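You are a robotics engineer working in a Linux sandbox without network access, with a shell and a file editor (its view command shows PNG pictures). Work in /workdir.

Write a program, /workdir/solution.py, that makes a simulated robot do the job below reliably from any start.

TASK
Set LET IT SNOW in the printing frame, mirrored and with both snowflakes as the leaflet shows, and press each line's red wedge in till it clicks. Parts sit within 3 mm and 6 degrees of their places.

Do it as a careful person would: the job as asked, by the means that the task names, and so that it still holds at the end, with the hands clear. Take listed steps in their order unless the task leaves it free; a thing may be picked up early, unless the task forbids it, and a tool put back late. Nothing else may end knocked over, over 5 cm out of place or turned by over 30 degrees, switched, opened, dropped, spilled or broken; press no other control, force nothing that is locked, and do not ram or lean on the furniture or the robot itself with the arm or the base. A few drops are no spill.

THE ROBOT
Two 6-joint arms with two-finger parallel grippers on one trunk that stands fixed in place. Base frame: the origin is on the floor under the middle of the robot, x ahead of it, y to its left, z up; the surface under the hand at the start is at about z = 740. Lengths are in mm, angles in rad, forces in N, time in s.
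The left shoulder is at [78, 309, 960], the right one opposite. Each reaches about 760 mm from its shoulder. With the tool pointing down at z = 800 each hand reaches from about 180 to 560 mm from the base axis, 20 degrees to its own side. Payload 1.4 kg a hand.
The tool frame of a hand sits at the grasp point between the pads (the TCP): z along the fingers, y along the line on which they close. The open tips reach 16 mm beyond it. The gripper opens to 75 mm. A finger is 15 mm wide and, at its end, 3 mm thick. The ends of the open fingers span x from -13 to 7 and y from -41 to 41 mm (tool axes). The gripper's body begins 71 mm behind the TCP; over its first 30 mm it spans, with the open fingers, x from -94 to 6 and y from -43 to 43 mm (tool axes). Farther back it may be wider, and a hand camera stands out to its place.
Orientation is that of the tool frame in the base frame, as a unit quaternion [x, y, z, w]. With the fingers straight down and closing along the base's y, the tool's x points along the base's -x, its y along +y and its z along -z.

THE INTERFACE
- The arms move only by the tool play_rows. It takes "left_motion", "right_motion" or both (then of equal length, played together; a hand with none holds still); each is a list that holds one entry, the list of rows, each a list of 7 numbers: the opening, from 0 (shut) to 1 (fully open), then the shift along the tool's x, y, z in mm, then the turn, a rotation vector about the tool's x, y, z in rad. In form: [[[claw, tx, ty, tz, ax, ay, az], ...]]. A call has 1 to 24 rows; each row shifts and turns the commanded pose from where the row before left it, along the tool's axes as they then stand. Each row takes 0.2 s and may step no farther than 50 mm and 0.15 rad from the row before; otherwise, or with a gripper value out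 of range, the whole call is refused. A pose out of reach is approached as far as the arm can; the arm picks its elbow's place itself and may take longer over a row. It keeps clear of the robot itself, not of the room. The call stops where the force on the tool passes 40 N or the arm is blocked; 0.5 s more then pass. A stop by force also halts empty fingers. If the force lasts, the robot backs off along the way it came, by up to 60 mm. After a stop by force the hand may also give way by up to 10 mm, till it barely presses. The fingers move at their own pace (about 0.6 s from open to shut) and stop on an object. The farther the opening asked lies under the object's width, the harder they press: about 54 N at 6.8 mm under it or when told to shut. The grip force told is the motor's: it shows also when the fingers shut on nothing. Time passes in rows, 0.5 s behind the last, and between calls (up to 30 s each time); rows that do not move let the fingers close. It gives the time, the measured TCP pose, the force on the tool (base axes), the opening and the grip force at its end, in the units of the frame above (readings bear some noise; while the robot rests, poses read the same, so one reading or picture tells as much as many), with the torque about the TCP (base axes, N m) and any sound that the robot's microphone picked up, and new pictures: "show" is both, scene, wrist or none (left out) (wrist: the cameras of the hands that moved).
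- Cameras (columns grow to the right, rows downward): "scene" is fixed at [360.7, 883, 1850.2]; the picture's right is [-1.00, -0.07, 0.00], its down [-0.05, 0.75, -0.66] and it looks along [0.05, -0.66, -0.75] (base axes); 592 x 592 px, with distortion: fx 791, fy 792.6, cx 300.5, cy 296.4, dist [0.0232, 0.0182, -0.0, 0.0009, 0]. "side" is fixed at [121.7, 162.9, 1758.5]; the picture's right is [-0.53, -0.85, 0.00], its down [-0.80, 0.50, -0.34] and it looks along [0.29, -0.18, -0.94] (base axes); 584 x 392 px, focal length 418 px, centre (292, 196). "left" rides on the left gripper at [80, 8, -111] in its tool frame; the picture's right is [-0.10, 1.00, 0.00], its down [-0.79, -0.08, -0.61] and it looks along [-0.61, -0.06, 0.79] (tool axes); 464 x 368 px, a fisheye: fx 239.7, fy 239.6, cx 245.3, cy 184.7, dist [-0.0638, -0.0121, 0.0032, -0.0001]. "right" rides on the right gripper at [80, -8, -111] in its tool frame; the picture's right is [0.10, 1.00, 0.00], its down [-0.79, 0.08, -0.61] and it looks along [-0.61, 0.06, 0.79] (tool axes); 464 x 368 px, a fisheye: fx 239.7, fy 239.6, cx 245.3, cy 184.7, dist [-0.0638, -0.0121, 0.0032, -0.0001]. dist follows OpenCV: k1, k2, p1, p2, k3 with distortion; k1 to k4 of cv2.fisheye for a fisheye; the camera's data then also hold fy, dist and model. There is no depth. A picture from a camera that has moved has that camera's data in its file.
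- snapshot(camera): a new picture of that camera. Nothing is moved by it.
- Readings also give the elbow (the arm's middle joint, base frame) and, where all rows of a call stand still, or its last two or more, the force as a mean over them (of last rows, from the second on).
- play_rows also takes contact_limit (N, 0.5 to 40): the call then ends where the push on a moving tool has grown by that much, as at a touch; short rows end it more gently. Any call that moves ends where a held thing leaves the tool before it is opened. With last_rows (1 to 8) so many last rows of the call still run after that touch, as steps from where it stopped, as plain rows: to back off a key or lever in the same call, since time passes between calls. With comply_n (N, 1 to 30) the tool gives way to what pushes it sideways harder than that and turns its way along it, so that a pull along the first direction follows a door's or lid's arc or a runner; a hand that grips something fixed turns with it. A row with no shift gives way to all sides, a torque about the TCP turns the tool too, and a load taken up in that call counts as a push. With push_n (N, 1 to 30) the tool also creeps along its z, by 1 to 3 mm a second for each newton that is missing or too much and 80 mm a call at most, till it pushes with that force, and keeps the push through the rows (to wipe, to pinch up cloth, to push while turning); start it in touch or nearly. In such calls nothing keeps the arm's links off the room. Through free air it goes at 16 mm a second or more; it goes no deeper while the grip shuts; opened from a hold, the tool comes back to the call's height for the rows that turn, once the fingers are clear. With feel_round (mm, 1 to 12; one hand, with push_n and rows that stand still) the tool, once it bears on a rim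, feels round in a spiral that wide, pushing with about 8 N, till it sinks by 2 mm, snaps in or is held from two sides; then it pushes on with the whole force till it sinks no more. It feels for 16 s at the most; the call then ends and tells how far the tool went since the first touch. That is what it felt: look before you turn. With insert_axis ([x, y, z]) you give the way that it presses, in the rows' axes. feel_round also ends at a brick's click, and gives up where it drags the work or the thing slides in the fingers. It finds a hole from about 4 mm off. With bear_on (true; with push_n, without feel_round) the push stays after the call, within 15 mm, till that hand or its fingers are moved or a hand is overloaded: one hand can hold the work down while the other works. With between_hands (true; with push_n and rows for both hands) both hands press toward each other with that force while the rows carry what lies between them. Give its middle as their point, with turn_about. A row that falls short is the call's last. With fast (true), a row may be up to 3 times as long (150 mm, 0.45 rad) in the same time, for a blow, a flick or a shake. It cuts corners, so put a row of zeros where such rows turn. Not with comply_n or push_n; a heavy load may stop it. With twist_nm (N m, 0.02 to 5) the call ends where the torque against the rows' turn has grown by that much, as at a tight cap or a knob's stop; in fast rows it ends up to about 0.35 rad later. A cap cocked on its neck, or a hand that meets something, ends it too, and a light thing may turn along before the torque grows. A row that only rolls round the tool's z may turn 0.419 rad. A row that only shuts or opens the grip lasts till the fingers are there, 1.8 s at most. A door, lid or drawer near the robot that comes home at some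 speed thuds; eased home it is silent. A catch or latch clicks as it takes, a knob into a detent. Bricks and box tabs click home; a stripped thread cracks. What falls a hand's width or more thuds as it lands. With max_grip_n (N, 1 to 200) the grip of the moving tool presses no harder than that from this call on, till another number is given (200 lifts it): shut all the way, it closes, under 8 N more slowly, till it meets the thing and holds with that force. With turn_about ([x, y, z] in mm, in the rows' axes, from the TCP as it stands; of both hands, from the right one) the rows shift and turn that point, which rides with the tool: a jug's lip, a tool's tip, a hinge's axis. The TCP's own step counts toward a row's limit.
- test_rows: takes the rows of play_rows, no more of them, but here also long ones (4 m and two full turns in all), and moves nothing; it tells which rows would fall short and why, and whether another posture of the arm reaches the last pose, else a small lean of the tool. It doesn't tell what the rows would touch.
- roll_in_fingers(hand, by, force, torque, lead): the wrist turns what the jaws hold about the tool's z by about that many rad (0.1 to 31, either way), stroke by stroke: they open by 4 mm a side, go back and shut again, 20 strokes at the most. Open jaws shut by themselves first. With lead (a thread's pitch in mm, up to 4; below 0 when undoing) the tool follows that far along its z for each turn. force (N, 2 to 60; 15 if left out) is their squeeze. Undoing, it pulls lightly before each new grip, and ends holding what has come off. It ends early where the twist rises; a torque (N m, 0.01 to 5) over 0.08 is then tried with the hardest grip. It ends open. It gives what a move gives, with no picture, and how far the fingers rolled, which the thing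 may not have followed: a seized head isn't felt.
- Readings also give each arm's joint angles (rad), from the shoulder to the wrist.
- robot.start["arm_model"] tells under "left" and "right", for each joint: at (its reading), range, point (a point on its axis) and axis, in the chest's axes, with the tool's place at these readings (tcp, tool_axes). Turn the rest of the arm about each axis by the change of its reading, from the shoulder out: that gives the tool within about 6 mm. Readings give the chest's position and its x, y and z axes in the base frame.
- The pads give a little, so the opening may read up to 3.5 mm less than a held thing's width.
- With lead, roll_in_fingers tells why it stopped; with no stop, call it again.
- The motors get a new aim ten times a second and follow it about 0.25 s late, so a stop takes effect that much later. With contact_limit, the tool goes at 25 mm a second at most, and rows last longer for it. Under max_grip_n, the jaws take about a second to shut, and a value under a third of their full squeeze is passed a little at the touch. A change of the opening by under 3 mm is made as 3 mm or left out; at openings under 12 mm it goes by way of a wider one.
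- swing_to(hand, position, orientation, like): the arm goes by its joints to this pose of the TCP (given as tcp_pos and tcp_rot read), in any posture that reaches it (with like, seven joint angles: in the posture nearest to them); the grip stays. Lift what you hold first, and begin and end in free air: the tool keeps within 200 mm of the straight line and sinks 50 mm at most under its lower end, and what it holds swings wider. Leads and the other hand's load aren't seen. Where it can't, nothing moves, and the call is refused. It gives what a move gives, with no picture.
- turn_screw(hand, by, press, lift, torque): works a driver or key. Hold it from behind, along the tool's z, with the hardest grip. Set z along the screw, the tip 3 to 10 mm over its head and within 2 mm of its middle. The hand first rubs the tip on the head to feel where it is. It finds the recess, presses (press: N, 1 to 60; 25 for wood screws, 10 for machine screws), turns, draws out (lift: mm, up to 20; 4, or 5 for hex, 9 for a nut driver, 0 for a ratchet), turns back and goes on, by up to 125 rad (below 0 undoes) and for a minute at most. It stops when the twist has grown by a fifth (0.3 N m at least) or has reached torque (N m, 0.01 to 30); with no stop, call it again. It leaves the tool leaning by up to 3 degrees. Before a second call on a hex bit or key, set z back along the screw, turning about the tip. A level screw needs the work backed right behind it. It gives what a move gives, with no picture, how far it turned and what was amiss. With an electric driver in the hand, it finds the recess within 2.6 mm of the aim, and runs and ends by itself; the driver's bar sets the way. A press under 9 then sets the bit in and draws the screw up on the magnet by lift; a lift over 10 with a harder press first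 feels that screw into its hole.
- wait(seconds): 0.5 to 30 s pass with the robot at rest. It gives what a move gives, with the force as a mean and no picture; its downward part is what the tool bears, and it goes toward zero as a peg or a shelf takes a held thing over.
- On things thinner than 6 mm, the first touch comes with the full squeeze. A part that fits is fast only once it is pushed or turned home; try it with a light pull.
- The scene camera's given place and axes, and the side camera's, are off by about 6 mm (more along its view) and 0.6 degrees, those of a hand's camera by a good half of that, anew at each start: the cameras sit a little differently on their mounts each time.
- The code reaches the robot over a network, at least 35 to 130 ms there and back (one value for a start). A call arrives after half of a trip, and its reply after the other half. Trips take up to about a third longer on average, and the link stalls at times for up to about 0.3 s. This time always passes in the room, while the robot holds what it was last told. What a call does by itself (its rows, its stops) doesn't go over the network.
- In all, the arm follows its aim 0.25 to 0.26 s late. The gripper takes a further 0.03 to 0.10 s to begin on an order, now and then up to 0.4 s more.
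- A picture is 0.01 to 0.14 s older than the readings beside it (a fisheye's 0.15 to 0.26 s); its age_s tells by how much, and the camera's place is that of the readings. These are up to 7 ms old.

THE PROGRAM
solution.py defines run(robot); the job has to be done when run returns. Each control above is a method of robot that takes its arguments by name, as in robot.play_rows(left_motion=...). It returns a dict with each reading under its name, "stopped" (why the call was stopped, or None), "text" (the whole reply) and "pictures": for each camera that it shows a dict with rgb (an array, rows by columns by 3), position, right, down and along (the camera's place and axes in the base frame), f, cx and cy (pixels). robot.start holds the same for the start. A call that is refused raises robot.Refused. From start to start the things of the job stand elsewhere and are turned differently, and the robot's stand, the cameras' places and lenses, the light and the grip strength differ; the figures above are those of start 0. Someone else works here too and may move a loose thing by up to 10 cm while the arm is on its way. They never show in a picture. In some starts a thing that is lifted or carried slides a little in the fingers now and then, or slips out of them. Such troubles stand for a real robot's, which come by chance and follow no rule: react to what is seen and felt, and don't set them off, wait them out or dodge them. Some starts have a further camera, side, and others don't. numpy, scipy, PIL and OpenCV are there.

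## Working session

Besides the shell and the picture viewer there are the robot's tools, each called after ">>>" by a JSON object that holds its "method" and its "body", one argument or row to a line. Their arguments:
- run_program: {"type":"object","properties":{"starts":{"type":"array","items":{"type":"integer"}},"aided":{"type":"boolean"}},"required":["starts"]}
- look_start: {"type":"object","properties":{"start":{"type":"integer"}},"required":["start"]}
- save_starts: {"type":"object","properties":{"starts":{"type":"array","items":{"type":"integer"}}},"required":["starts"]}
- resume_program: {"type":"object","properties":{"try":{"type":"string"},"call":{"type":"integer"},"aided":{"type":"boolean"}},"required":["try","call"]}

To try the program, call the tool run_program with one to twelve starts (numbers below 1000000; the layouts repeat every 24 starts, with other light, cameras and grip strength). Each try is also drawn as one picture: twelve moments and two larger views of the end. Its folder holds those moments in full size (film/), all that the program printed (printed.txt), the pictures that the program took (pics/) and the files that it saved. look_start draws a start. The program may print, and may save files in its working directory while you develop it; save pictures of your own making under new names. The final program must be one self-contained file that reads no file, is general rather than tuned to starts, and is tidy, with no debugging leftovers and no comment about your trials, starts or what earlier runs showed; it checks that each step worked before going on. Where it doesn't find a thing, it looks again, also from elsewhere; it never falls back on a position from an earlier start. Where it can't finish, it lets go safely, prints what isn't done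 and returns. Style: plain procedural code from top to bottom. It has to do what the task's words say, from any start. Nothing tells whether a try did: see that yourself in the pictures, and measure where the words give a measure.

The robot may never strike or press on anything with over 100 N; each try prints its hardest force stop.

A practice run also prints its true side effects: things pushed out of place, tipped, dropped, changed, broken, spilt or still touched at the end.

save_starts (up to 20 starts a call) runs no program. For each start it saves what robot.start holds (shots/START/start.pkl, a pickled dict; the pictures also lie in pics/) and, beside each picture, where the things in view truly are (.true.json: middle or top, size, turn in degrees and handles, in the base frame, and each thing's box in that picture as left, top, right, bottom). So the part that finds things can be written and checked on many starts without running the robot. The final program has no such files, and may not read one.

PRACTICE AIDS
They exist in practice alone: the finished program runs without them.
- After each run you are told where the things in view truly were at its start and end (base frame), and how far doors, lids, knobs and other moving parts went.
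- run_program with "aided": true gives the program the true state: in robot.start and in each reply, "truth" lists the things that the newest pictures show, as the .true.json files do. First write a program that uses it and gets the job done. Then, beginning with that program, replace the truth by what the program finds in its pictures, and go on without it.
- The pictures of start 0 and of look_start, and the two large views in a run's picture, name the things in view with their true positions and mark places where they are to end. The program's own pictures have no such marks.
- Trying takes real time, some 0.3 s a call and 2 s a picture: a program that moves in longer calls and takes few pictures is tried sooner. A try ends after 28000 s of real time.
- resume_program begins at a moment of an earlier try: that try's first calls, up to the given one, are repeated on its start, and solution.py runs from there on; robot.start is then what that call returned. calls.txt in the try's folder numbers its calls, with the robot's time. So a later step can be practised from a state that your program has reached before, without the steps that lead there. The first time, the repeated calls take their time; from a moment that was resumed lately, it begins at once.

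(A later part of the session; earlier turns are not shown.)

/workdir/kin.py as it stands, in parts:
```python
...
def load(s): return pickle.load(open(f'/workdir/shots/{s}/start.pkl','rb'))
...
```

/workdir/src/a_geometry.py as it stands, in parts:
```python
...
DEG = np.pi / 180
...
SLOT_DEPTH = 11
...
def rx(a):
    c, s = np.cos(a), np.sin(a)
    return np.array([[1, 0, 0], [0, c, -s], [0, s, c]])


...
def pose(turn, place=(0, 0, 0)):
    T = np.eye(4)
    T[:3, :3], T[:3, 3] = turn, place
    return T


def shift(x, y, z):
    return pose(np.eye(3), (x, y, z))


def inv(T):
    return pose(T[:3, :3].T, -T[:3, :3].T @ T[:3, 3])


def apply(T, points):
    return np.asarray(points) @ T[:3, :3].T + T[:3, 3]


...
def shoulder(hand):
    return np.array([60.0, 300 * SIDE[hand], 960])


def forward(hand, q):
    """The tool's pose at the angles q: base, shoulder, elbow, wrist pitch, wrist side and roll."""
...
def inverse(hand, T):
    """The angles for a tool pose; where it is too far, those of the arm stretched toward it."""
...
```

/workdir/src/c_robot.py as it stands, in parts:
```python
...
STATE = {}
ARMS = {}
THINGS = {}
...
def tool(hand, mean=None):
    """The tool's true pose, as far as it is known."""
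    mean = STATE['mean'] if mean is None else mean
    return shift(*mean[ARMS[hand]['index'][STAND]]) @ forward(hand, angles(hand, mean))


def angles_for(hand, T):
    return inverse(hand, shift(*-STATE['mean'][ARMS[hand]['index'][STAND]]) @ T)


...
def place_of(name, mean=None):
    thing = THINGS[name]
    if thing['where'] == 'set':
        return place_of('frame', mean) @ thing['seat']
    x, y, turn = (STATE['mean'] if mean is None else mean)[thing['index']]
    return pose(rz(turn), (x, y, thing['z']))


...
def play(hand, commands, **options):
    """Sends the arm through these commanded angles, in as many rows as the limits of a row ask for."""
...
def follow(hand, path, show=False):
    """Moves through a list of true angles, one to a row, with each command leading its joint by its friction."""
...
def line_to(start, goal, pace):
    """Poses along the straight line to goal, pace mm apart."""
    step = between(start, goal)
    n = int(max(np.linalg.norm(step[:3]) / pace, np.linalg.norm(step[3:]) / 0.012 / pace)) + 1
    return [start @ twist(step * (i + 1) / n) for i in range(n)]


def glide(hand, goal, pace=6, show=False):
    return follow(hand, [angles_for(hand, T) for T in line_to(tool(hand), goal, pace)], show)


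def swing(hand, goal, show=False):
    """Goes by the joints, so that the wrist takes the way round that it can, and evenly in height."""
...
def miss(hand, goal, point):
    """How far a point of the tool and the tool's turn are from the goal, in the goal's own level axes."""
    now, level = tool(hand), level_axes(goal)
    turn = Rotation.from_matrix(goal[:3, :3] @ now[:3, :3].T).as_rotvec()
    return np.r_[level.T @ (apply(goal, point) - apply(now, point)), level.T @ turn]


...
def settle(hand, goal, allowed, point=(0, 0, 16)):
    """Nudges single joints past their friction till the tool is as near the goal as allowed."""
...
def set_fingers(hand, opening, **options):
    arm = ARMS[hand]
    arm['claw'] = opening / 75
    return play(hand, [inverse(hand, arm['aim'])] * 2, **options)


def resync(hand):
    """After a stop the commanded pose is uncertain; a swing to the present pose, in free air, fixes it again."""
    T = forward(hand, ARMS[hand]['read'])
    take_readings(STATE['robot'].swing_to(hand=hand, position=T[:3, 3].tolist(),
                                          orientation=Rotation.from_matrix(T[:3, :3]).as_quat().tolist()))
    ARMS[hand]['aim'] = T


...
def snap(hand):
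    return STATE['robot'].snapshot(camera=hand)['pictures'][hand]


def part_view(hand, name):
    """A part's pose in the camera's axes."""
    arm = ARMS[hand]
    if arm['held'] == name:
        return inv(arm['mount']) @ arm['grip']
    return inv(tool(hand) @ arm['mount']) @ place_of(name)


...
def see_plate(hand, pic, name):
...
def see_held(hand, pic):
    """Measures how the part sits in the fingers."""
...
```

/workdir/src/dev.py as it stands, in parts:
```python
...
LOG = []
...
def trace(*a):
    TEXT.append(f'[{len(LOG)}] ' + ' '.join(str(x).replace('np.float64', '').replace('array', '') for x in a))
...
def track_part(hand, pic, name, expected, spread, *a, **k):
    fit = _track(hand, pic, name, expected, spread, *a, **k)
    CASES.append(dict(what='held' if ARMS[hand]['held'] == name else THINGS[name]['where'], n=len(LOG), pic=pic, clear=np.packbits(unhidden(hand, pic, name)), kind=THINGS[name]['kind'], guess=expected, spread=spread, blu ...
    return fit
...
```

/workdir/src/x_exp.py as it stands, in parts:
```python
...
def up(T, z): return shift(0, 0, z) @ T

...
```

```bash
cd /workdir && cat src/c_robot.py
```

```text
# ---------------------------------------------------------------- what is known of the arms and the things

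# An arm's true angles are its readings, plus a fixed offset, a part that wanders as it moves, backlash and sag.
OFFSET, WANDER, BACKLASH, SAG, STAND = slice(0, 6), slice(6, 12), slice(12, 18), slice(18, 24), slice(24, 27)
ARM_MEAN = np.r_[np.zeros(12), np.full(6, 0.004), np.zeros(9)]
ARM_SPREAD = np.r_[0.015, 0.015, 0.015, 0.03, 0.03, 0.04, np.full(6, 0.005), np.full(6, 0.003),
                   0, 0.004, 0.004, 0.01, 0.01, 0, 2, 2, 2]

STATE = {}
ARMS = {}
THINGS = {}


def add_unknowns(mean, spread):
    n, m = len(STATE['mean']), len(mean)
    STATE['mean'] = np.r_[STATE['mean'], mean]
    STATE['cov'] = np.pad(STATE['cov'], (0, m)) + np.diag(np.r_[np.zeros(n), np.square(spread)])
    return np.arange(n, n + m)


def read_pose(reply, hand):
    return pose(Rotation.from_quat(reply[hand + '_tcp_rot']).as_matrix(), reply[hand + '_tcp_pos'])


def levers(hand, q):
    return -jacobian(hand, q, (-44, 0, -130))[2] / 100 - [0, 4, 2.5, 0, 0, 0]


def begin(robot):
    STATE.update(robot=robot, mean=np.zeros(0), cov=np.zeros((0, 0)))
    THINGS.clear()
    for hand in SIDE:
        T = read_pose(robot.start, hand)
        ARMS[hand] = {'index': add_unknowns(ARM_MEAN, ARM_SPREAD), 'aim': T, 'read': inverse(hand, T),
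                      'play': np.zeros(6), 'claw': 1.0, 'held': None, 'blur': 0.9,
                      'mount': inv(T) @ camera_pose(robot.start['pictures'][hand]),
                      'lag': {1: np.array([9, 30, 12, 30, 20, 19]) / 1000, -1: np.array([9, 30, 22, 24, 20, 19]) / 1000},
                      'kick': {1: np.array([9, 30, 12, 30, 20, 19]) / 1000, -1: np.array([9, 30, 22, 24, 20, 19]) / 1000}}
    take_readings(robot.start)


def take_readings(reply):
    for hand, arm in ARMS.items():
        read = inverse(hand, read_pose(reply, hand))
        moved = read - arm['read']
        arm.update(read=read, play=np.clip(arm['play'] + moved / 0.006, -1, 1), levers=levers(hand, read),
                   opening=reply[hand + '_width'], force=np.array(reply[hand + '_force']))
        keep = np.exp(-0.01 - 2 * abs(moved) - np.linalg.norm(moved))
        i = arm['index'][WANDER]
        STATE['mean'][i] *= keep
        STATE['cov'][i] *= keep[:, None]
        STATE['cov'][:, i] *= keep
        STATE['cov'][i, i] += ARM_SPREAD[WANDER] ** 2 * (1 - keep ** 2)


def angles(hand, mean=None):
    """The arm's true angles, as far as they are known."""
    arm = ARMS[hand]
    x = (STATE['mean'] if mean is None else mean)[arm['index']]
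    return arm['read'] + x[OFFSET] + x[WANDER] - x[BACKLASH] * arm['play'] + x[SAG] * arm['levers']


def tool(hand, mean=None):
    """The tool's true pose, as far as it is known."""
    mean = STATE['mean'] if mean is None else mean
    return shift(*mean[ARMS[hand]['index'][STAND]]) @ forward(hand, angles(hand, mean))


def angles_for(hand, T):
    return inverse(hand, shift(*-STATE['mean'][ARMS[hand]['index'][STAND]]) @ T)


def readings_for(hand, q, play):
    """What the arm will read at these true angles, with its backlash taken up that way."""
    x = STATE['mean'][ARMS[hand]['index']]
    keep = np.exp(-np.linalg.norm(q - angles(hand)))
    return q - x[OFFSET] - x[WANDER] * keep + x[BACKLASH] * play - x[SAG] * levers(hand, q)


def note(name, kind, T, spread):
    """Enters a thing that rests level at the pose T, forgetting where it was before."""
    if name not in THINGS:
        THINGS[name] = {'index': add_unknowns(np.zeros(3), np.zeros(3))}
    THINGS[name].update(kind=kind, z=T[2, 3], where='loose')
    i = THINGS[name]['index']
    STATE['mean'][i] = T[0, 3], T[1, 3], heading(T)
    STATE['cov'][i] = STATE['cov'][:, i] = 0
    loosen(name, spread)


def loosen(name, spread):
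    i = THINGS[name]['index']
    STATE['cov'][i, i] += np.array([spread[0], spread[0], spread[1]]) ** 2


def place_of(name, mean=None):
    thing = THINGS[name]
    if thing['where'] == 'set':
        return place_of('frame', mean) @ thing['seat']
    x, y, turn = (STATE['mean'] if mean is None else mean)[thing['index']]
    return pose(rz(turn), (x, y, thing['z']))


def expect(hand, name):
    """A thing's expected pose in the camera's axes, how that depends on the unknowns, and its covariance."""
    def view(mean):
        return inv(tool(hand, mean) @ ARMS[hand]['mount']) @ place_of(name, mean)

    T, J = view(STATE['mean']), np.zeros((6, len(STATE['mean'])))
    for i in np.r_[ARMS[hand]['index'], THINGS[name]['index']]:
        mean = STATE['mean'].copy()
        mean[i] += 1e-5
        J[:, i] = between(T, view(mean)) / 1e-5
    if THINGS[name]['kind'] in WIDTH:
        sight = T[:3, :3].T @ T[:3, 3] / np.linalg.norm(T[:3, 3])
        doubt = np.diag(np.array([0.2, 0.2, 0.2, 2 * DEG, 2 * DEG, 0.4 * DEG]) ** 2)
        doubt[:3, :3] += np.outer(sight, sight) * (np.linalg.norm(T[:3, 3]) / 100) ** 4
    else:
        doubt = np.diag(np.array([0.15, 0.1, 0.2, 0.1 * DEG, 0.1 * DEG, 0.05 * DEG]) ** 2)
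    return T, J, J @ STATE['cov'] @ J.T + doubt


def learn(expected, J, spread, found, info):
    """Updates the unknowns with a pose that was fitted under the expectation, and that fit's information."""
    gain = STATE['cov'] @ J.T @ np.linalg.inv(spread)
    STATE['mean'] += gain @ between(expected, found)
    cov = STATE['cov'] - gain @ (spread - np.linalg.inv(info + np.linalg.inv(spread))) @ gain.T
    STATE['cov'] = (cov + cov.T) / 2


def surprise(expected, spread, found):
    step = between(expected, found)
    return step @ np.linalg.solve(spread, step)


# ---------------------------------------------------------------- moving

def play(hand, commands, **options):
    """Sends the arm through these commanded angles, in as many rows as the limits of a row ask for."""
    arm, rows = ARMS[hand], []
    aim = arm['aim']
    for command in commands:
        goal = forward(hand, command)
        step = between(aim, goal)
        for left in range(int(max(np.linalg.norm(step[:3]) / 49, np.linalg.norm(step[3:]) / 0.148)) + 1, 0, -1):
            step = between(aim, goal) / left
            aim = aim @ twist(step)
            rows.append([float(v) for v in (arm['claw'], *step)])
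    for first in range(0, len(rows), 24):
        last = first + 24 >= len(rows)
        reply = STATE['robot'].play_rows(**{hand + '_motion': [rows[first:first + 24]]},
                                         **{k: v for k, v in options.items() if last or k != 'show'})
        take_readings(reply)
        if reply['stopped'] or 'out of reach' in reply['text']:
            arm['aim'] = read_pose(reply, hand)
            return reply
    arm['aim'] = aim
    return reply


def lag(arm, way, table='lag'):
    """How far each command has to lead its joint to move it that way; for no way, the middle of the dead band."""
    up, down = arm[table][1], arm[table][-1]
    return np.where(way > 0, up, np.where(way < 0, -down, (up - down) / 2))


def follow(hand, path, show=False):
    """Moves through a list of true angles, one to a row, with each command leading its joint by its friction."""
    arm = ARMS[hand]
    here, slack, commands = angles(hand), arm['play'], []
    steps = np.diff([here] + list(path), axis=0)
    began = arm['read']
    for q, step in zip(path, steps):
        way = np.sign(step) * (abs(step) > 0.0003)
        slack = np.where(way, way, slack)
        goal = readings_for(hand, q, slack)
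        commands.append(goal + lag(arm, way))
    reply = play(hand, commands + [commands[-1], goal + lag(arm, 0 * way)], **({'show': 'wrist'} if show else {}))
    for j in np.flatnonzero((way * (arm['read'] - began) > 0.015) & (abs(steps[-1]) < 0.05) & (not reply['stopped'])):
        arm['lag'][way[j]][j] += np.clip(0.4 * way[j] * (goal - arm['read'])[j], -0.003, 0.003)
    return reply


def line_to(start, goal, pace):
    """Poses along the straight line to goal, pace mm apart."""
    step = between(start, goal)
    n = int(max(np.linalg.norm(step[:3]) / pace, np.linalg.norm(step[3:]) / 0.012 / pace)) + 1
    return [start @ twist(step * (i + 1) / n) for i in range(n)]


def glide(hand, goal, pace=6, show=False):
    return follow(hand, [angles_for(hand, T) for T in line_to(tool(hand), goal, pace)], show)


def swing(hand, goal, show=False):
    """Goes by the joints, so that the wrist takes the way round that it can, and evenly in height."""
    start, a, b = tool(hand), angles(hand), angles_for(hand, goal)
    n = int(max(np.linalg.norm(goal[:3, 3] - start[:3, 3]) / 35, abs(b - a).sum() / 0.16)) + 2
    path = []
    for share in np.sin(np.arange(1, n + 1) / n * np.pi / 2):
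        T = forward(hand, a + (b - a) * share)
        T[:3, 3] = start[:3, 3] + (goal[:3, 3] - start[:3, 3]) * share
        path.append(angles_for(hand, T))
    return follow(hand, path, show)


def miss(hand, goal, point):
    """How far a point of the tool and the tool's turn are from the goal, in the goal's own level axes."""
    now, level = tool(hand), level_axes(goal)
    turn = Rotation.from_matrix(goal[:3, :3] @ now[:3, :3].T).as_rotvec()
    return np.r_[level.T @ (apply(goal, point) - apply(now, point)), level.T @ turn]


def level_axes(T):
    """Axes with z up and y along the line on which the fingers close."""
    return rz(np.arctan2(-T[0, 1], T[1, 1]))


def settle(hand, goal, allowed, point=(0, 0, 16)):
    """Nudges single joints past their friction till the tool is as near the goal as allowed."""
    arm, axes = ARMS[hand], np.kron(np.eye(2), level_axes(goal).T)
    gain = np.array([0.45, 0.85, 0.85, 0.85, 0.85, 0.85])
    for _ in range(10):
        off = miss(hand, goal, point) / allowed
        if abs(off).max() < 1:
            return True
        J = axes @ jacobian(hand, angles(hand), point) / allowed[:, None]
        scatter = ((J * [0.0012, 0.003, 0.002, 0.0015, 0.0015, 0.0015]) ** 2).sum(0)
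        options = []
        for chosen in np.unpackbits(np.arange(1, 64, dtype=np.uint8)[:, None], axis=1)[:, 2:]:
            A = J * chosen
            step = np.linalg.solve(A.T @ A + 300 * np.eye(6), A.T @ off)
            options.append((((off - A @ step) ** 2).sum() + 300 * step @ step + scatter @ chosen, step))
        step = min(options, key=lambda option: option[0])[1]
        way, began = np.sign(step) * (abs(step) > 1e-6), arm['read']
        step = step + abs(way) * (way - arm['play']) * np.maximum(STATE['mean'][arm['index'][BACKLASH]], 0)
        pulse = began + lag(arm, way, 'kick') + step / gain
        play(hand, [pulse, pulse, began + step + lag(arm, 0 * way)])
        short = way * (step - arm['read'] + began) / gain
        for j in np.flatnonzero(way):
            stuck = way[j] * (arm['read'] - began)[j] < 0.0005
            arm['kick'][way[j]][j] += 0.002 + 0.5 * short[j] if stuck else np.clip(0.5 * short[j], -0.004, 0.004)
    return False


def set_fingers(hand, opening, **options):
    arm = ARMS[hand]
    arm['claw'] = opening / 75
    return play(hand, [inverse(hand, arm['aim'])] * 2, **options)


def resync(hand):
    """After a stop the commanded pose is uncertain; a swing to the present pose, in free air, fixes it again."""
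    T = forward(hand, ARMS[hand]['read'])
    take_readings(STATE['robot'].swing_to(hand=hand, position=T[:3, 3].tolist(),
                                          orientation=Rotation.from_matrix(T[:3, :3]).as_quat().tolist()))
    ARMS[hand]['aim'] = T


# ---------------------------------------------------------------- looking

def snap(hand):
    return STATE['robot'].snapshot(camera=hand)['pictures'][hand]


def part_view(hand, name):
    """A part's pose in the camera's axes."""
    arm = ARMS[hand]
    if arm['held'] == name:
        return inv(arm['mount']) @ arm['grip']
    return inv(tool(hand) @ arm['mount']) @ place_of(name)


def shown_height(name):
    return height(THINGS[name]['kind']) - SLOT_DEPTH * (THINGS[name]['where'] == 'set')


def unhidden(hand, pic, name):
    """The pixels in which neither the fingers nor other parts get in the way of this thing."""
    arm = ARMS[hand]
    clear = clear_view(pic, inv(arm['mount']), arm['opening'])
    others = np.ones_like(clear)
    parts = [n for n, t in THINGS.items() if t['kind'] in WIDTH and (t['where'] in ('loose', 'set') or n == arm['held'])]
    views = {n: part_view(hand, n) for n in parts}
    for n in sorted(parts, key=lambda n: -np.linalg.norm(views[n][:3, 3])):
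        corners = apply(views[n], part_corners(THINGS[n]['kind'], shown_height(n)))
        if corners[:, 2].min() > 20:
            hull = cv2.convexHull(np.int32(project(pic, corners) * 8))
            cv2.fillConvexPoly(others, hull, int(n == name), shift=3)
            if n != name:
                cv2.polylines(others, [hull], True, 0, 3, shift=3)
    return clear & others


def see_plate(hand, pic, name):
    expected, J, spread = expect(hand, name)
    fit = fit_plate(pic, unhidden(hand, pic, name), THINGS[name]['kind'], expected, spread)
    trace('plate', name, fit and (round(fit[2], 2), round(surprise(expected, spread, fit[0]), 1), between(expected, fit[0]) * UNITS))
    if fit is None or fit[2] < 0.7 or surprise(expected, spread, fit[0]) > 60:
        return False
    learn(expected, J, spread, *fit[:2])
    return True


def track_part(hand, pic, name, expected, spread):
    """Fits a part near where it is expected, searching as far as the spread asks."""
    kind, clear, tall = THINGS[name]['kind'], unhidden(hand, pic, name), shown_height(name)
    reach = np.clip(3 * np.sqrt(spread[:3, :3].diagonal().max()) * pic['f'] / np.linalg.norm(expected[:3, 3]), 4, 30)
    start, likeness = slide_part(pic, clear, kind, expected, tall, int(reach))
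    fit = fit_part(pic, clear, kind, expected, spread, ARMS[hand]['blur'], start, tall) if likeness > 0.4 else None
    trace('part', name, round(likeness, 2), fit and (round(fit[2], 2), round(surprise(expected, spread, fit[0]), 1), between(expected, fit[0]) * UNITS))
    return fit if fit and fit[2] < 0.25 and surprise(expected, spread, fit[0]) < 60 else None


def see_part(hand, pic, name):
    expected, J, spread = expect(hand, name)
    fit = track_part(hand, pic, name, expected, spread)
    if fit:
        learn(expected, J, spread, *fit[:2])
    return bool(fit)


def see_held(hand, pic):
    """Measures how the part sits in the fingers."""
    arm = ARMS[hand]
    expected = inv(arm['mount']) @ arm['grip']
    spread = np.diag(np.array([2, 0.5, 1.5, 0.5 * DEG, 3 * DEG, 0.5 * DEG]) ** 2)
    fit = track_part(hand, pic, arm['held'], expected, spread)
    if fit:
        arm['grip'] = arm['mount'] @ fit[0]
    return bool(fit)
```

```bash
cd /workdir && cat src/x_exp.py src/x_ins.py src/dev.py; cat view.py
```

```text
def grasp(turn, tilt):
    """The tool's pose in a part's axes."""
    R = rz(turn * np.pi / 2) @ ry(-tilt) @ DOWN
    low = min((R @ c)[2] for c in ([5, 0, 16], [-3, 0, 16]))
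    return pose(R, (-(R @ [0, 0, 11])[0], -(R @ [0, 0, 11])[1], -8.5 - low))

def seat(line, k):
    x = SLOT_END[line] - sum(WIDTH[c] for c in LINES[line][:k]) - WIDTH[LINES[line][k]] / 2
    return shift(x, SLOT_Y[line], height(LINES[line][k]) - SLOT_DEPTH)

def margin(hand, T):
    q = inverse(hand, T); return min((q - LOW_STOP).min(), (HIGH_STOP - q).min())

def up(T, z): return shift(0, 0, z) @ T

def pick(hand, name, G):
    arm = ARMS[hand]; arm['claw'] = 44 / 75
    swing(hand, up(place_of(name) @ G, 60))
    glide(hand, up(place_of(name) @ G, 25), 10)
    pic = snap(hand); ok = see_part(hand, pic, name)
    for n, t in THINGS.items():
        if n != name and t['kind'] in WIDTH and t['where'] == 'loose' and np.linalg.norm((place_of(n) - place_of(name))[:3, 3]) < 80: see_part(hand, pic, n)
    glide(hand, place_of(name) @ G); trace('after glide', miss(hand, place_of(name) @ G, (0, 0, 16)) * UNITS)
    for _ in range(3):
        n0 = len(LOG); ok = settle(hand, place_of(name) @ G, np.array([1.2, 1.5, .9, 1.5 * DEG, 1 * DEG, 2 * DEG]))
        see_part(hand, snap(hand), name); m = miss(hand, place_of(name) @ G, (0, 0, 16)); trace('settled', ok, len(LOG) - n0 - 1, m * UNITS)
        if (abs(m[:3]) < [1.8, 2.5, 1.3]).all(): break
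    g = inv(tool(hand)) @ place_of(name); d = between(inv(G), g); arm['grip'] = inv(G) @ twist(d * [1, 0, 1, 0, 1, 0])
    set_fingers(hand, 0, max_grip_n=25); arm['held'] = name; THINGS[name]['where'] = 'held'; trace('width', arm['opening'])
    glide(hand, up(tool(hand), 40), 10); see_held(hand, snap(hand)); trace('grip', between(inv(G), arm['grip']) * UNITS)

def block_in_frame(hand, S): return between(place_of('frame') @ S, tool(hand) @ ARMS[hand]['grip']) * UNITS

def run(robot):
    begin(robot)
    for t in robot.start['truth']:
        n = t['name']; T = pose(rz(t['yaw'] * DEG), t['centre'])
        if n == 'printing frame': T[2, 3] = 757; note('frame', 'frame', T, (1, .01))
        elif 'block' in n or 'wedge' in n:
            k = n.split()[1].upper() if 'letter' in n else '*' if 'snow' in n else '_' if 'blank' in n else '#'
            T[2, 3] = 744 + height(k); note(k + str(len(THINGS)), k, T, (1, .01))
    def park(h): swing(h, pose(rz(SIDE[h] * .3) @ DOWN, (290, 380 * SIDE[h], 900)))
    for h in SIDE: park(h)
    for h in SIDE:
        shots = [(robot.start['pictures'][h], 75)]; F = place_of('frame'); a = np.arctan2(F[1, 3] - 300 * SIDE[h], F[0, 3] - 60)
        swing(h, pose(rz(a) @ ry(-.2) @ DOWN, (F[0, 3], F[1, 3], 860))); pic = snap(h); shots.append((pic, ARMS[h]['opening']))
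        ARMS[h]['mount'], ARMS[h]['blur'] = fit_mount(shots, ARMS[h]['mount']); see_plate(h, pic, 'frame')
        swing(h, pose(rz(a + .9) @ DOWN, (F[0, 3], F[1, 3], 830))); see_plate(h, snap(h), 'frame')
        swing(h, pose(rz(a - .9) @ DOWN, (F[0, 3], F[1, 3], 830))); see_plate(h, snap(h), 'frame')
        park(h)
    last = None
    for line, k in [(l, k) for l in (0, 1) for k in range(7)][:COUNT]:
        kind = LINES[line][k]; S = seat(line, k)
        name = [n for n, t in THINGS.items() if t['kind'] == kind and t['where'] == 'loose'][0]; hand = 'left' if place_of(name)[1, 3] > 0 else 'right'; arm = ARMS[hand]
        if last and last != hand: park(last)
        last = hand; trace('=====', name, hand)
        a = max((0, 2), key=lambda a: margin(hand, place_of(name) @ grasp(a, 0))); b = max((0, 2), key=lambda a: margin(hand, place_of('frame') @ S @ grasp(a, 0)))
        S = S @ pose(rz((b - a) * np.pi / 2))
        pick(hand, name, grasp(a, 0))
        insert(hand, name, S, line * 7 + k)
    park(last); trace(STATE['mean'][:54].reshape(2, -1) * 1000, [(a['lag'], a['kick']) for a in [{k: {s: v * 1000 for s, v in a[k].items()} for k in ('lag', 'kick')} for a in ARMS.values()]])
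COUNT = 7
def insert(hand, name, S, k):
    arm = ARMS[hand]; kind = THINGS[name]['kind']; gap = 3.5 if kind != '#' else 1.1
    low = (0, 0, -height(kind))
    def goal(x, y, z, roll=0): return place_of('frame') @ shift(x, y, z) @ S @ shift(*low) @ pose(rx(roll)) @ inv(shift(*low)) @ inv(arm['grip'])
    def look(tag):
        pic = snap(hand); see_plate(hand, pic, 'frame'); see_held(hand, pic); trace(tag, block_in_frame(hand, S), 'F', arm['force'])
    swing(hand, goal(-gap, 0, 60)); glide(hand, goal(-gap, 0, 30), 10); look('above')
    glide(hand, goal(-gap, 0, 14))
    for _ in range(4):
        n0 = len(LOG); pt = apply(arm['grip'], low); ok = settle(hand, goal(-gap, 0, 14), np.array([.8, .3, 1.2, .7 * DEG, 1 * DEG, .3 * DEG]), pt); n0 = len(LOG) - n0
        look(f'hover {ok} {n0}')
        if (abs(miss(hand, goal(-gap, 0, 14), pt)) < [1.2, .4, 1.8, 1 * DEG, 1.5 * DEG, .5 * DEG]).all(): break
    glide(hand, goal(-gap, 0, -1), 2.5); look('down')
    if block_in_frame(hand, S)[2] > 4:
        r = play(hand, [inverse(hand, arm['aim'])] * 2, push_n=8, feel_round=3); trace(r['text'].split('chest axes')[-1][50:], r['stopped']); look('felt'); felt = True
        arm['aim'] = forward(hand, arm['read'])
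    else: felt = False
    if kind != '#': glide(hand, goal(1, 0, 0), 1.5); look('slid')
    THINGS[name].update(where='set', seat=S); arm['held'] = None
    set_fingers(hand, 34); glide(hand, up(tool(hand), 30), 8)
    if felt: resync(hand)
    pic = snap(hand); see_plate(hand, pic, 'frame')
    track_part(hand, pic, name, part_view(hand, name), np.diag(np.array([3, .5, 1, .02, .02, .02]) ** 2))
    glide(hand, up(tool(hand), 30), 15)
import pickle, time
np.set_printoptions(precision=2, suppress=True, linewidth=200)
UNITS = np.array([1, 1, 1, 1 / DEG, 1 / DEG, 1 / DEG])
LOG = []
TEXT = []
def trace(*a):
    TEXT.append(f'[{len(LOG)}] ' + ' '.join(str(x).replace('np.float64', '').replace('array', '') for x in a))
class Spy:
    def __init__(s, robot): s.r = robot; s.start = robot.start; s.Refused = robot.Refused
    def __getattr__(s, n):
        def f(**kw):
            r = getattr(s.r, n)(**kw); LOG.append((n, kw, r))
            odd = [l for l in r['text'].split('\n') if not l.startswith(('left_', 'right_', 'chest', 'clock', 'stops so', 'stopped', 'left joints', 'right joints', 'truth')) and l.strip() and '.png' not in l]
            if r['stopped'] or odd: trace('REPLY', r['stopped'], str(odd)[:200])
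            return r
        return f
_run = run
def run(robot):
    LOG.clear(); TEXT.clear(); CASES.clear()
    try: _run(Spy(robot))
    except Exception:
        import traceback; trace(traceback.format_exc()); print(traceback.format_exc())
    finally:
        open('trace.txt', 'w').write('\n'.join(TEXT)); pickle.dump((robot.start, LOG, CASES), open('log.pkl', 'wb')); print('calls', len(LOG), 'cpu', round(time.process_time()))
CASES = []
_track, _plate = track_part, fit_plate
def track_part(hand, pic, name, expected, spread, *a, **k):
    fit = _track(hand, pic, name, expected, spread, *a, **k)
    CASES.append(dict(what='held' if ARMS[hand]['held'] == name else THINGS[name]['where'], n=len(LOG), pic=pic, clear=np.packbits(unhidden(hand, pic, name)), kind=THINGS[name]['kind'], guess=expected, spread=spread, blur=ARMS[hand]['blur'], tall=shown_height(name), fit=fit, mount=ARMS[hand]['mount']))
    return fit
def fit_plate(pic, clear, kind, guess, spread):
    fit = _plate(pic, clear, kind, guess, spread)
    CASES.append(dict(what='plate', n=len(LOG), pic=pic, clear=np.packbits(clear), kind=kind, guess=guess, spread=spread, fit=fit))
    return fit
import sys,pickle,cv2,numpy as np
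# view.py run zoom cols [full] i j k ...   (numbers as in trace.txt: the picture of the last call before that mark)
d,z,cols=sys.argv[1],float(sys.argv[2]),int(sys.argv[3]);a=sys.argv[4:];box=(170,85,320,215)
if a[0]=='full': box=(0,0,464,260);a=a[1:]
if a[0]=='wide': box=(120,40,370,230);a=a[1:]
st,L=pickle.load(open(f'runs/{d}/log.pkl','rb'))[:2];ims=[];ids=[]
for s in a:
    if '-' in s: lo,hi=map(int,s.split('-'));ids+=[i for i in range(lo,min(hi,len(L))+1) if L[i-1][2].get('pictures')]
    else: ids.append(int(s))
for i in ids:
    j=i
    while not L[j-1][2].get('pictures'): j-=1
    c,p=list(L[j-1][2]['pictures'].items())[0];im=p['rgb'][box[1]:box[3],box[0]:box[2]].astype(float)
    im=(255*np.clip(im/np.percentile(im,99),0,1)**.75).astype(np.uint8);im=cv2.resize(im,None,fx=z,fy=z,interpolation=cv2.INTER_CUBIC)
    cv2.putText(im,f'{j} {c[0]}',(3,16),0,.55,(255,255,0),1);ims.append(im)
ims+=[ims[0]*0]*(-len(ims)%cols)
cv2.imwrite('v/a.png',np.vstack([np.hstack(ims[i:i+cols]) for i in range(0,len(ims),cols)])[...,::-1])
```

View /workdir/start0/pics/000_scene.png

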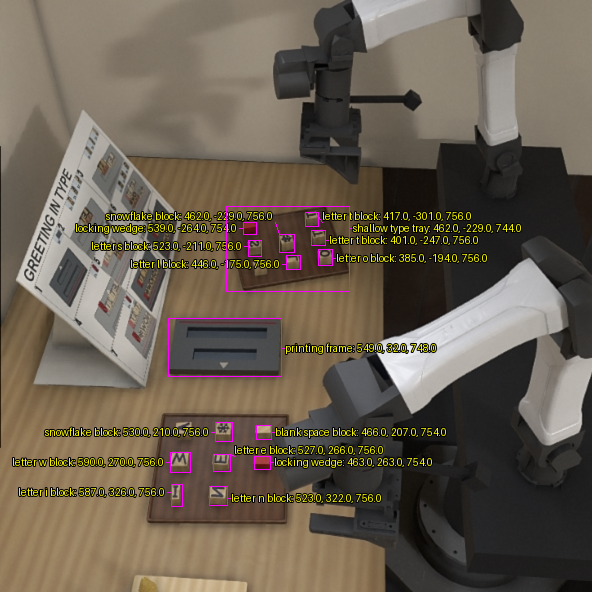

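```bash
cd /workdir && ls runs runs/008* | head -40; cat replay.py; cat tv.py | head -40; cat summ.py
```

```text
runs:
003_start3
004_start19
004_start6
005_start19
005_start6
006_start3
007_start2
008_start2
replay

runs/008_start2:
calls.txt
film
film.png
log.pkl
pics
printed.txt
solution.py
trace.txt
import sys,pickle,os
sys.path.insert(0,'/workdir');import solution
st,L=pickle.load(open(f'/workdir/runs/{sys.argv[1]}/log.pkl','rb'))[:2]
class R:
    start=st;Refused=KeyError;i=0
    def __getattr__(s,n):
        def f(**kw):
            e=L[s.i];s.i+=1
            if e[0]!=n: raise SystemExit(f'diverged at {s.i}')
            return e[2]
        return f
os.makedirs('/workdir/runs/replay',exist_ok=True);os.chdir('/workdir/runs/replay');solution.run(R())
import os;os.environ['OMP_NUM_THREADS']='1'
exec(open('src/a_geometry.py').read()+open('src/b_vision.py').read())
import pickle,time,sys
np.set_printoptions(precision=2,suppress=True,linewidth=170)
UNITS=np.array([1,1,1,57.3,57.3,57.3])
def outline(c,T,z=2.5,col=(0,255,0),im=None):
    pic=c['pic'];u=project(pic,c['guess'][:3,3]);u0,v0=int(u[0])-50,int(u[1])-55
    if im is None:
        im=cv2.getRectSubPix(pic['rgb'],(100,100),(u0+49.5,v0+49.5)).astype(float);im=cv2.resize((255*np.clip(im/np.percentile(im,99),0,1)**.75).astype(np.uint8),None,fx=z,fy=z,interpolation=cv2.INTER_CUBIC)
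    if T is not None:
        w=WIDTH[c['kind']]/2
        P=along_lines([rectangle(0,w,12,0),rectangle(0,w,12,-c['tall'])]+[[(x,y,RELIEF) for x,y in s] for s in strokes(c['kind'])],3)[0]
        for p in project(pic,apply(T,P)): cv2.circle(im,tuple(np.int32(((p-[u0,v0]+.5)*z-.5)*16)),10,col,-1,cv2.LINE_AA,4)
    return im
def clear_of(c): s=c['pic']['rgb'].shape[:2];return np.unpackbits(c['clear'])[:s[0]*s[1]].reshape(s)
def sheet(ims,cols=7):
    ims=ims+[ims[0]*0]*(-len(ims)%cols);cv2.imwrite('v/a.png',np.vstack([np.hstack(ims[i:i+cols]) for i in range(0,len(ims),cols)])[...,::-1])
if __name__=='__main__':
    C=pickle.load(open(f'runs/{sys.argv[1]}/log.pkl','rb'))[2];ims=[];t=time.time()
    want=set()
    for s in sys.argv[2:]: a=s.split('-');want|=set(range(int(a[0]),int(a[-1])+1))
    for c in C:
        if c['what']=='plate' or c['n'] not in want: continue
        cl=clear_of(c);reach=np.clip(3*np.sqrt(c['spread'][:3,:3].diagonal().max())*240/np.linalg.norm(c['guess'][:3,3]),4,30)
        st,lk=slide_part(c['pic'],cl,c['kind'],c['guess'],c['tall'],int(reach));f=fit_part(c['pic'],cl,c['kind'],c['guess'],c['spread'],c['blur'],st,c['tall'])
        im=outline(c,f and f[0]);cv2.putText(im,f"{c['n']} {c['kind']} {lk:.2f} {f[2] if f else 9:.2f}",(3,16),0,.55,(255,255,0),1);ims.append(im)
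        if f and c['what']=='held': g=c['mount']@f[0];print(c['n'],c['kind'],g[:3,3],wrap(np.array(Rotation.from_matrix((np.diag([1,-1,-1])if g[0,0]>0 else DOWN)@g[:3,:3]).as_rotvec()))*57.3,np.sqrt(np.diag(np.linalg.inv(f[1]+1e-6*np.eye(6))))*UNITS)
    print((time.time()-t)/len(ims));sheet(ims)
import json,glob,pickle,numpy as np
for s in range(24):
    T={}
    for f in glob.glob(f'shots/{s}/pics/*.true.json'):
        for t in json.load(open(f))['things']:
            T[(t['name'],tuple(t['centre']))]=t
    d=pickle.load(open(f'shots/{s}/start.pkl','rb'))
    print('START',s,d['left_tcp_pos'],d['right_tcp_pos'],d['chest position'],{c:(p['rgb'].shape[:2],np.round(p['position']).tolist(),p['f']) for c,p in d['pictures'].items() if c in('scene','side')})
    print('   ','; '.join(f"{k[0].replace(' block','').replace('letter ','')} {int(t['centre'][0])},{int(t['centre'][1])},{int(t['centre'][2])} y{int(t['yaw'])}" for k,t in sorted(T.items())))
```

```bash
cd /workdir && python - <<'E'
import re
s=open('src/c_robot.py').read()
s=s.replace("np.full(6, 0.004), np.zeros(9)]","np.full(6, 0.002), np.zeros(9)]").replace("np.full(6, 0.005), np.full(6, 0.003),","np.full(6, 0.004), np.full(6, 0.002),")
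s=s.replace("""            arm['kick'][way[j]][j] += 0.002 + 0.5 * short[j] if stuck else np.clip(0.5 * short[j], -0.004, 0.004)
""","""            more = 0.002 + min(0.5 * short[j], 0.004) if stuck else np.clip(0.5 * short[j], -0.004, 0.004)
            arm['kick'][way[j]][j] = min(arm['kick'][way[j]][j] + more, arm['lag'][way[j]][j] * 1.3 + 0.008)
""")
open('src/c_robot.py','w').write(s)
E
cat > src/x_ins.py <<'E'
COUNT = 7
ROLL = 7 * DEG
def insert(hand, name, S, k):
    arm = ARMS[hand]; kind = THINGS[name]['kind']; gap = 5 if kind != '#' else 1.1
    s = np.sign(apply(inv(place_of('frame')), shoulder(hand))[1] - S[1, 3])
    pivot = shift(S[0, 3], S[1, 3] + s * 12, -SLOT_DEPTH)
    def goal(x, y, z, roll): return place_of('frame') @ shift(x, s * (0.3 - y), z) @ pivot @ pose(rx(-s * roll)) @ inv(pivot) @ S @ inv(arm['grip'])
    pt = lambda: apply(arm['grip'] @ inv(S), pivot[:3, 3])
    def look(tag):
        pic = snap(hand); see_plate(hand, pic, 'frame'); see_held(hand, pic)
        B = inv(place_of('frame')) @ tool(hand) @ arm['grip'] @ inv(S); e = apply(B, pivot[:3, 3]) - pivot[:3, 3]; r = Rotation.from_matrix(B[:3, :3]).as_rotvec() / DEG
        trace('>', tag, np.array([e[0], .3 - s * e[1], e[2]]), r * [-s, 1, 1], 'F', arm['force'], 'frame', STATE['mean'][THINGS['frame']['index']] * [1, 1, 57.3]); return e
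    swing(hand, goal(-gap, 4, 60, ROLL)); glide(hand, goal(-gap, 4, 30, ROLL), 10); look('above')
    glide(hand, goal(-gap, 4, 14, ROLL))
    for _ in range(3):
        n0 = len(LOG); ok = settle(hand, goal(-gap, 4, 14, ROLL), np.array([1, .8, 1.2, 1 * DEG, 1 * DEG, .4 * DEG]), pt()); n0 = len(LOG) - n0
        look(f'hover {ok} {n0}')
        if (abs(miss(hand, goal(-gap, 4, 14, ROLL), pt())) < [1.5, 1.2, 1.8, 1.5 * DEG, 1.5 * DEG, .6 * DEG]).all(): break
    path = [tool(hand), goal(-gap, 4, 7, ROLL), goal(-gap, -2.5, 5, ROLL)]
    follow(hand, [angles_for(hand, T) for a, b in zip(path, path[1:]) for T in line_to(a, b, 2)]); look('swept')
    path = [goal(-gap, -2.5, 5, ROLL), goal(-gap, -1.5, 2, 0), goal(-gap, 0, -2, 0)]
    follow(hand, [angles_for(hand, T) for a, b in zip(path, path[1:]) for T in line_to(a, b, 1.5)]); e = look('down')
    if kind != '#': glide(hand, goal(1, .3, 0, 0), 1.5); look('slid')
    else:
        for push in (10, 20, 30):
            r = play(hand, [inverse(hand, arm['aim'])] * 6, push_n=push); trace(r['text'].split('chest axes')[-1][50:], r['stopped']); look('pushed')
            arm['aim'] = forward(hand, arm['read'])
    THINGS[name].update(where='set', seat=S); arm['held'] = None
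    set_fingers(hand, 34); glide(hand, up(tool(hand), 30), 8)
    if kind == '#': resync(hand)
    pic = snap(hand); see_plate(hand, pic, 'frame')
    track_part(hand, pic, name, part_view(hand, name), np.diag(np.array([3, .5, 1, .02, .02, .02]) ** 2))
    glide(hand, up(tool(hand), 30), 15)
E
cat > build.sh <<'E'
cd /workdir && cat src/a_geometry.py src/b_vision.py src/c_robot.py "$@" src/dev.py > solution.py && python -c "import solution"
E
bash build.sh src/x_exp.py src/x_ins.py; grep -n "wedge" shots/2/pics/*.true.json | head -3; python - <<'E'
import json
for t in json.load(open('/workdir/shots/2/pics/000_scene.true.json'))['things']:
    if 'wedge' in t['name'] or 'frame' in t['name'] or 'blank' in t['name']: print(t)
E
```

```text
shots/2/pics/000_left.true.json:1:{"time_s": 0.0, "things": [{"name": "printing frame", "centre": [356.0, 23.0, 748.0], "size": [190.0, 115.0, 17.0], "yaw": 143.0, "tilt": 0, "foot_top_z": [740.0, 757.0], "box": [168, 72, 284, 194]}, {"name": "letter l block", "centre": [454.0, -167.0, 756.0], "size": [16.0, 24.0, 23.0], "yaw": -98.0, "tilt": 0, "foot_top_z": [744.0, 767.0], "box": [133, 192, 146, 208]}, {"name": "letter e block", "centre": [420.0, 280.0, 756.0], "size": [17.0, 24.0, 23.0], "yaw": 75.0, "tilt": 0, "foot_top_z": [744.0, 767.0], "box": [361, 148, 378, 166]}, {"name": "letter t block", "centre": [380.0, -273.0, 756.0], "size": [18.0, 24.0, 23.0], "yaw": -95.0, "tilt": 0, "foot_top_z": [744.0, 767.0], "box": [81, 169, 95, 185]}, {"name": "blank space block", "centre": [345.0, 240.0, 754.0], "size": [13.0, 24.0, 20.0], "yaw": -101.0, "tilt": 0, "foot_top_z": [744.0, 763.0], "box": [346, 111, 362, 130]}, {"name": "letter i block", "centre": [496.0, 319.0, 756.0], "size": [12.0, 24.0, 23.0], "yaw": -11.0, "tilt": 0, "foot_top_z":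 [744.0, 767.0], "box": [372, 181, 386, 192]}, {"name": "letter t block", "centre": [385.0, -217.0, 756.0], "size": [18.0, 24.0, 23.0], "yaw": -93.0, "tilt": 0, "foot_top_z": [744.0, 767.0], "box": [100, 167, 115, 184]}, {"name": "snowflake block", "centre": [407.0, 225.0, 756.0], "size": [22.0, 24.0, 23.0], "yaw": -105.0, "tilt": 0, "foot_top_z": [744.0, 767.0], "box": [334, 144, 354, 164]}, {"name": "letter s block", "centre": [513.0, -229.0, 756.0], "size": [18.0, 24.0, 23.0], "yaw": 82.0, "tilt": 0, "foot_top_z": [744.0, 767.0], "box": [122, 213, 133, 228]}, {"name": "letter n block", "centre": [433.0, 334.0, 756.0], "size": [19.0, 24.0, 23.0], "yaw": -106.0, "tilt": 0, "foot_top_z": [744.0, 767.0], "box": [383, 152, 399, 170]}, {"name": "letter o block", "centre": [391.0, -161.0, 756.0], "size": [20.0, 24.0, 23.0], "yaw": -97.0, "tilt": 0, "foot_top_z": [744.0, 767.0], "box": [121, 165, 137, 182]}, {"name": "letter w block", "centre": [483.0, 265.0, 756.0], "size": [26.0, 24.0, 23.0], "yaw": -13.0, "tilt": 0, "foot_top_z": [744.0, 767.0], "box": [349, 176, 366, 194]}, {"name": "snowflake block", "centre": [449.0, -223.0, 756.0], "size": [22.0, 24.0, 23.0], "yaw": -93.0, "tilt": 0, "foot_top_z": [744.0, 767.0], "box": [111, 192, 126, 209]}, {"name": "locking wedge", "centre": [507.0, -285.0, 754.0], "size": [14.0, 24.0, 20.0], "yaw": -96.0, "tilt": 0, "foot_top_z": [744.0, 764.0], "box": [104, 213, 115, 227]}, {"name": "locking wedge", "centre": [358.0, 295.0, 754.0], "size": [14.0, 24.0, 20.0], "yaw": -104.0, "tilt": 0, "foot_top_z": [744.0, 764.0], "box": [372, 117, 388, 137]}, {"name": "shallow type tray", "centre": [449.0, -223.0, 744.0], "size": [190.0, 210.0, 9.0], "yaw": -96.0, "tilt": 0, "foot_top_z": [740.0, 749.0], "box": [72, 149, 159, 233]}]}
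shots/2/pics/000_right.true.json:1:{"time_s": 0.0, "things": [{"name": "printing frame", "centre": [356.0, 23.0, 748.0], "size": [190.0, 115.0, 17.0], "yaw": 143.0, "tilt": 0, "foot_top_z": [740.0, 757.0], "box": [301, 23, 436, 170]}, {"name": "letter l block", "centre": [454.0, -167.0, 756.0], "size": [16.0, 24.0, 23.0], "yaw": -98.0, "tilt": 0, "foot_top_z": [744.0, 767.0], "box": [244, 141, 258, 164]}, {"name": "letter e block", "centre": [420.0, 280.0, 756.0], "size": [17.0, 24.0, 23.0], "yaw": 75.0, "tilt": 0, "foot_top_z": [744.0, 767.0], "box": [444, 150, 457, 168]}, {"name": "letter t block", "centre": [380.0, -273.0, 756.0], "size": [18.0, 24.0, 23.0], "yaw": -95.0, "tilt": 0, "foot_top_z": [744.0, 767.0], "box": [168, 93, 187, 116]}, {"name": "blank space block", "centre": [345.0, 240.0, 754.0], "size": [13.0, 24.0, 20.0], "yaw": -101.0, "tilt": 0, "foot_top_z": [744.0, 763.0], "box": [445, 117, 460, 136]}, {"name": "letter i block", "centre": [496.0, 319.0, 756.0], "size": [12.0, 24.0, 23.0], "yaw": -11.0, "tilt": 0, "foot_top_z": [744.0, 767.0], "box": [441, 181, 450, 192]}, {"name": "letter t block", "centre": [385.0, -217.0, 756.0], "size": [18.0, 24.0, 23.0], "yaw": -93.0, "tilt": 0, "foot_top_z": [744.0, 767.0], "box": [210, 97, 225, 120]}, {"name": "snowflake block", "centre": [407.0, 225.0, 756.0], "size": [22.0, 24.0, 23.0], "yaw": -105.0, "tilt": 0, "foot_top_z": [744.0, 767.0], "box": [432, 140, 448, 160]}, {"name": "letter s block", "centre": [513.0, -229.0, 756.0], "size": [18.0, 24.0, 23.0], "yaw": 82.0, "tilt": 0, "foot_top_z": [744.0, 767.0], "box": [205, 171, 217, 190]}, {"name": "letter n block", "centre": [433.0, 334.0, 756.0], "size": [19.0, 24.0, 23.0], "yaw": -106.0, "tilt": 0, "foot_top_z": [744.0, 767.0], "box": [452, 158, 464, 174]}, {"name":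 "letter o block", "centre": [391.0, -161.0, 756.0], "size": [20.0, 24.0, 23.0], "yaw": -97.0, "tilt": 0, "foot_top_z": [744.0, 767.0], "box": [249, 101, 269, 124]}, {"name": "letter w block", "centre": [483.0, 265.0, 756.0], "size": [26.0, 24.0, 23.0], "yaw": -13.0, "tilt": 0, "foot_top_z": [744.0, 767.0], "box": [430, 172, 444, 189]}, {"name": "snowflake block", "centre": [449.0, -223.0, 756.0], "size": [22.0, 24.0, 23.0], "yaw": -93.0, "tilt": 0, "foot_top_z": [744.0, 767.0], "box": [205, 136, 222, 158]}, {"name": "locking wedge", "centre": [507.0, -285.0, 754.0], "size": [14.0, 24.0, 20.0], "yaw": -96.0, "tilt": 0, "foot_top_z": [744.0, 764.0], "box": [177, 168, 182, 186]}, {"name": "locking wedge", "centre": [358.0, 295.0, 754.0], "size": [14.0, 24.0, 20.0], "yaw": -104.0, "tilt": 0, "foot_top_z": [744.0, 764.0], "box": [456, 128, 468, 146]}, {"name": "shallow type tray", "centre": [449.0, -223.0, 744.0], "size": [190.0, 210.0, 9.0], "yaw": -96.0, "tilt": 0, "foot_top_z": [740.0, 749.0], "box": [147, 69, 294, 201]}]}
shots/2/pics/000_scene.true.json:1:{"time_s": 0.0, "things": [{"name": "printing frame", "centre": [356.0, 23.0, 748.0], "size": [190.0, 115.0, 17.0], "yaw": 143.0, "tilt": 0, "foot_top_z": [740.0, 757.0], "box": [226, 295, 347, 373]}, {"name": "letter l block", "centre": [454.0, -167.0, 756.0], "size": [16.0, 24.0, 23.0], "yaw": -98.0, "tilt": 0, "foot_top_z": [744.0, 767.0], "box": [160, 293, 178, 312]}, {"name": "letter e block", "centre": [420.0, 280.0, 756.0], "size": [17.0, 24.0, 23.0], "yaw": 75.0, "tilt": 0, "foot_top_z": [744.0, 767.0], "box": [369, 448, 390, 470]}, {"name": "letter t block", "centre": [380.0, -273.0, 756.0], "size": [18.0, 24.0, 23.0], "yaw": -95.0, "tilt": 0, "foot_top_z": [744.0, 767.0], "box": [155, 237, 173, 256]}, {"name":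 "blank space block", "centre": [345.0, 240.0, 754.0], "size": [13.0, 24.0, 20.0], "yaw": -101.0, "tilt": 0, "foot_top_z": [744.0, 763.0], "box": [381, 398, 399, 417]}, {"name": "letter i block", "centre": [496.0, 319.0, 756.0], "size": [12.0, 24.0, 23.0], "yaw": -11.0, "tilt": 0, "foot_top_z": [744.0, 767.0], "box": [359, 504, 378, 527]}, {"name": "letter t block", "centre": [385.0, -217.0, 756.0], "size": [18.0, 24.0, 23.0], "yaw": -93.0, "tilt": 0, "foot_top_z": [744.0, 767.0], "box": [172, 255, 190, 274]}, {"name": "snowflake block", "centre": [407.0, 225.0, 756.0], "size": [22.0, 24.0, 23.0], "yaw": -105.0, "tilt": 0, "foot_top_z": [744.0, 767.0], "box": [347, 417, 369, 441]}, {"name": "letter s block", "centre": [513.0, -229.0, 756.0], "size": [18.0, 24.0, 23.0], "yaw": 82.0, "tilt": 0, "foot_top_z": [744.0, 767.0], "box": [111, 293, 130, 312]}, {"name": "letter n block", "centre": [433.0, 334.0, 756.0], "size": [19.0, 24.0, 23.0], "yaw": -106.0, "tilt": 0, "foot_top_z": [744.0, 767.0], "box": [392, 479, 416, 503]}, {"name": "letter o block", "centre": [391.0, -161.0, 756.0], "size": [20.0, 24.0, 23.0], "yaw": -97.0, "tilt": 0, "foot_top_z": [744.0, 767.0], "box": [189, 273, 208, 293]}, {"name": "letter w block", "centre": [483.0, 265.0, 756.0], "size": [26.0, 24.0, 23.0], "yaw": -13.0, "tilt": 0, "foot_top_z": [744.0, 767.0], "box": [333, 469, 358, 496]}, {"name": "snowflake block", "centre": [449.0, -223.0, 756.0], "size": [22.0, 24.0, 23.0], "yaw": -93.0, "tilt": 0, "foot_top_z": [744.0, 767.0], "box": [142, 273, 161, 293]}, {"name": "locking wedge", "centre": [507.0, -285.0, 754.0], "size": [14.0, 24.0, 20.0], "yaw": -96.0, "tilt": 0, "foot_top_z": [744.0, 764.0], "box": [95, 274, 112, 291]}, {"name": "locking wedge", "centre": [358.0, 295.0, 754.0], "size": [14.0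, 24.0, 20.0], "yaw": -104.0, "tilt": 0, "foot_top_z": [744.0, 764.0], "box": [403, 426, 423, 444]}, {"name": "shallow type tray", "centre": [449.0, -223.0, 744.0], "size": [190.0, 210.0, 9.0], "yaw": -96.0, "tilt": 0, "foot_top_z": [740.0, 749.0], "box": [74, 227, 230, 354]}]}
{'name': 'printing frame', 'centre': [356.0, 23.0, 748.0], 'size': [190.0, 115.0, 17.0], 'yaw': 143.0, 'tilt': 0, 'foot_top_z': [740.0, 757.0], 'box': [226, 295, 347, 373]}
{'name': 'blank space block', 'centre': [345.0, 240.0, 754.0], 'size': [13.0, 24.0, 20.0], 'yaw': -101.0, 'tilt': 0, 'foot_top_z': [744.0, 763.0], 'box': [381, 398, 399, 417]}
{'name': 'locking wedge', 'centre': [507.0, -285.0, 754.0], 'size': [14.0, 24.0, 20.0], 'yaw': -96.0, 'tilt': 0, 'foot_top_z': [744.0, 764.0], 'box': [95, 274, 112, 291]}
{'name': 'locking wedge', 'centre': [358.0, 295.0, 754.0], 'size': [14.0, 24.0, 20.0], 'yaw': -104.0, 'tilt': 0, 'foot_top_z': [744.0, 764.0], 'box': [403, 426, 423, 444]}
```

>>> {"method": "run_program", "body": {
  "starts": [2],
  "aided": true
}}

```text
start 2: the program ran to its end; ended at 623 s after 434 calls; force stops 0; side effects: none; picture: runs/009_start2/film.png
truly, at the start (base frame, mm): printing frame middle [356.0, 23.0, 748.0], turned 143.0 degrees; letter l block middle [454.0, -167.0, 756.0], turned -98.0 degrees; letter e block middle [420.0, 280.0, 756.0], turned 75.0 degrees; letter t block middle [380.0, -273.0, 756.0], turned -95.0 degrees; blank space block middle [345.0, 240.0, 754.0], turned -101.0 degrees; letter i block middle [496.0, 319.0, 756.0], turned -11.0 degrees; letter t block middle [385.0, -217.0, 756.0], turned -93.0 degrees; snowflake block middle [407.0, 225.0, 756.0], turned -105.0 degrees; letter s block middle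 [513.0, -229.0, 756.0], turned 82.0 degrees; letter n block middle [433.0, 334.0, 756.0], turned -106.0 degrees; letter o block middle [391.0, -161.0, 756.0], turned -97.0 degrees; letter w block middle [483.0, 265.0, 756.0], turned -13.0 degrees; snowflake block middle [449.0, -223.0, 756.0], turned -93.0 degrees; locking wedge middle [507.0, -285.0, 754.0], turned -96.0 degrees; locking wedge middle [358.0, 295.0, 754.0], turned -104.0 degrees; shallow type tray middle [449.0, -223.0, 744.0], turned -96.0 degrees
truly, at the end (base frame, mm): printing frame middle [356.0, 23.0, 748.0], turned 143.0 degrees; letter l block middle [304.0, 31.0, 762.0], turned -36.0 degrees; letter e block middle [318.0, 23.0, 762.0], turned -37.0 degrees; letter t block middle [334.0, 9.0, 758.0], turned -127.0 degrees; blank space block middle [321.0, -10.0, 767.0], turned -34.0 degrees; letter i block middle [349.0, -2.0, 758.0], turned -36.0 degrees; letter t block middle [360.0, 23.0, 769.0], turned 143.0 degrees; snowflake block middle [407.0, 225.0, 756.0], turned -105.0 degrees; letter s block middle [507.0, -217.0, 756.0], turned 53.0 degrees; letter n block middle [433.0, 334.0, 756.0], turned -106.0 degrees; letter o block middle [381.0, -117.0, 756.0], turned -96.0 degrees; letter w block middle [483.0, 265.0, 756.0], turned -13.0 degrees; snowflake block middle [407.0, -187.0, 756.0], turned -77.0 degrees; locking wedge middle [365.0, -17.0, 758.0], turned -131.0 degrees; locking wedge middle [358.0, 295.0, 754.0], turned -104.0 degrees; shallow type tray middle [420.0, 280.0, 744.0], turned -104.0 degrees
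calls 434 cpu 22
```

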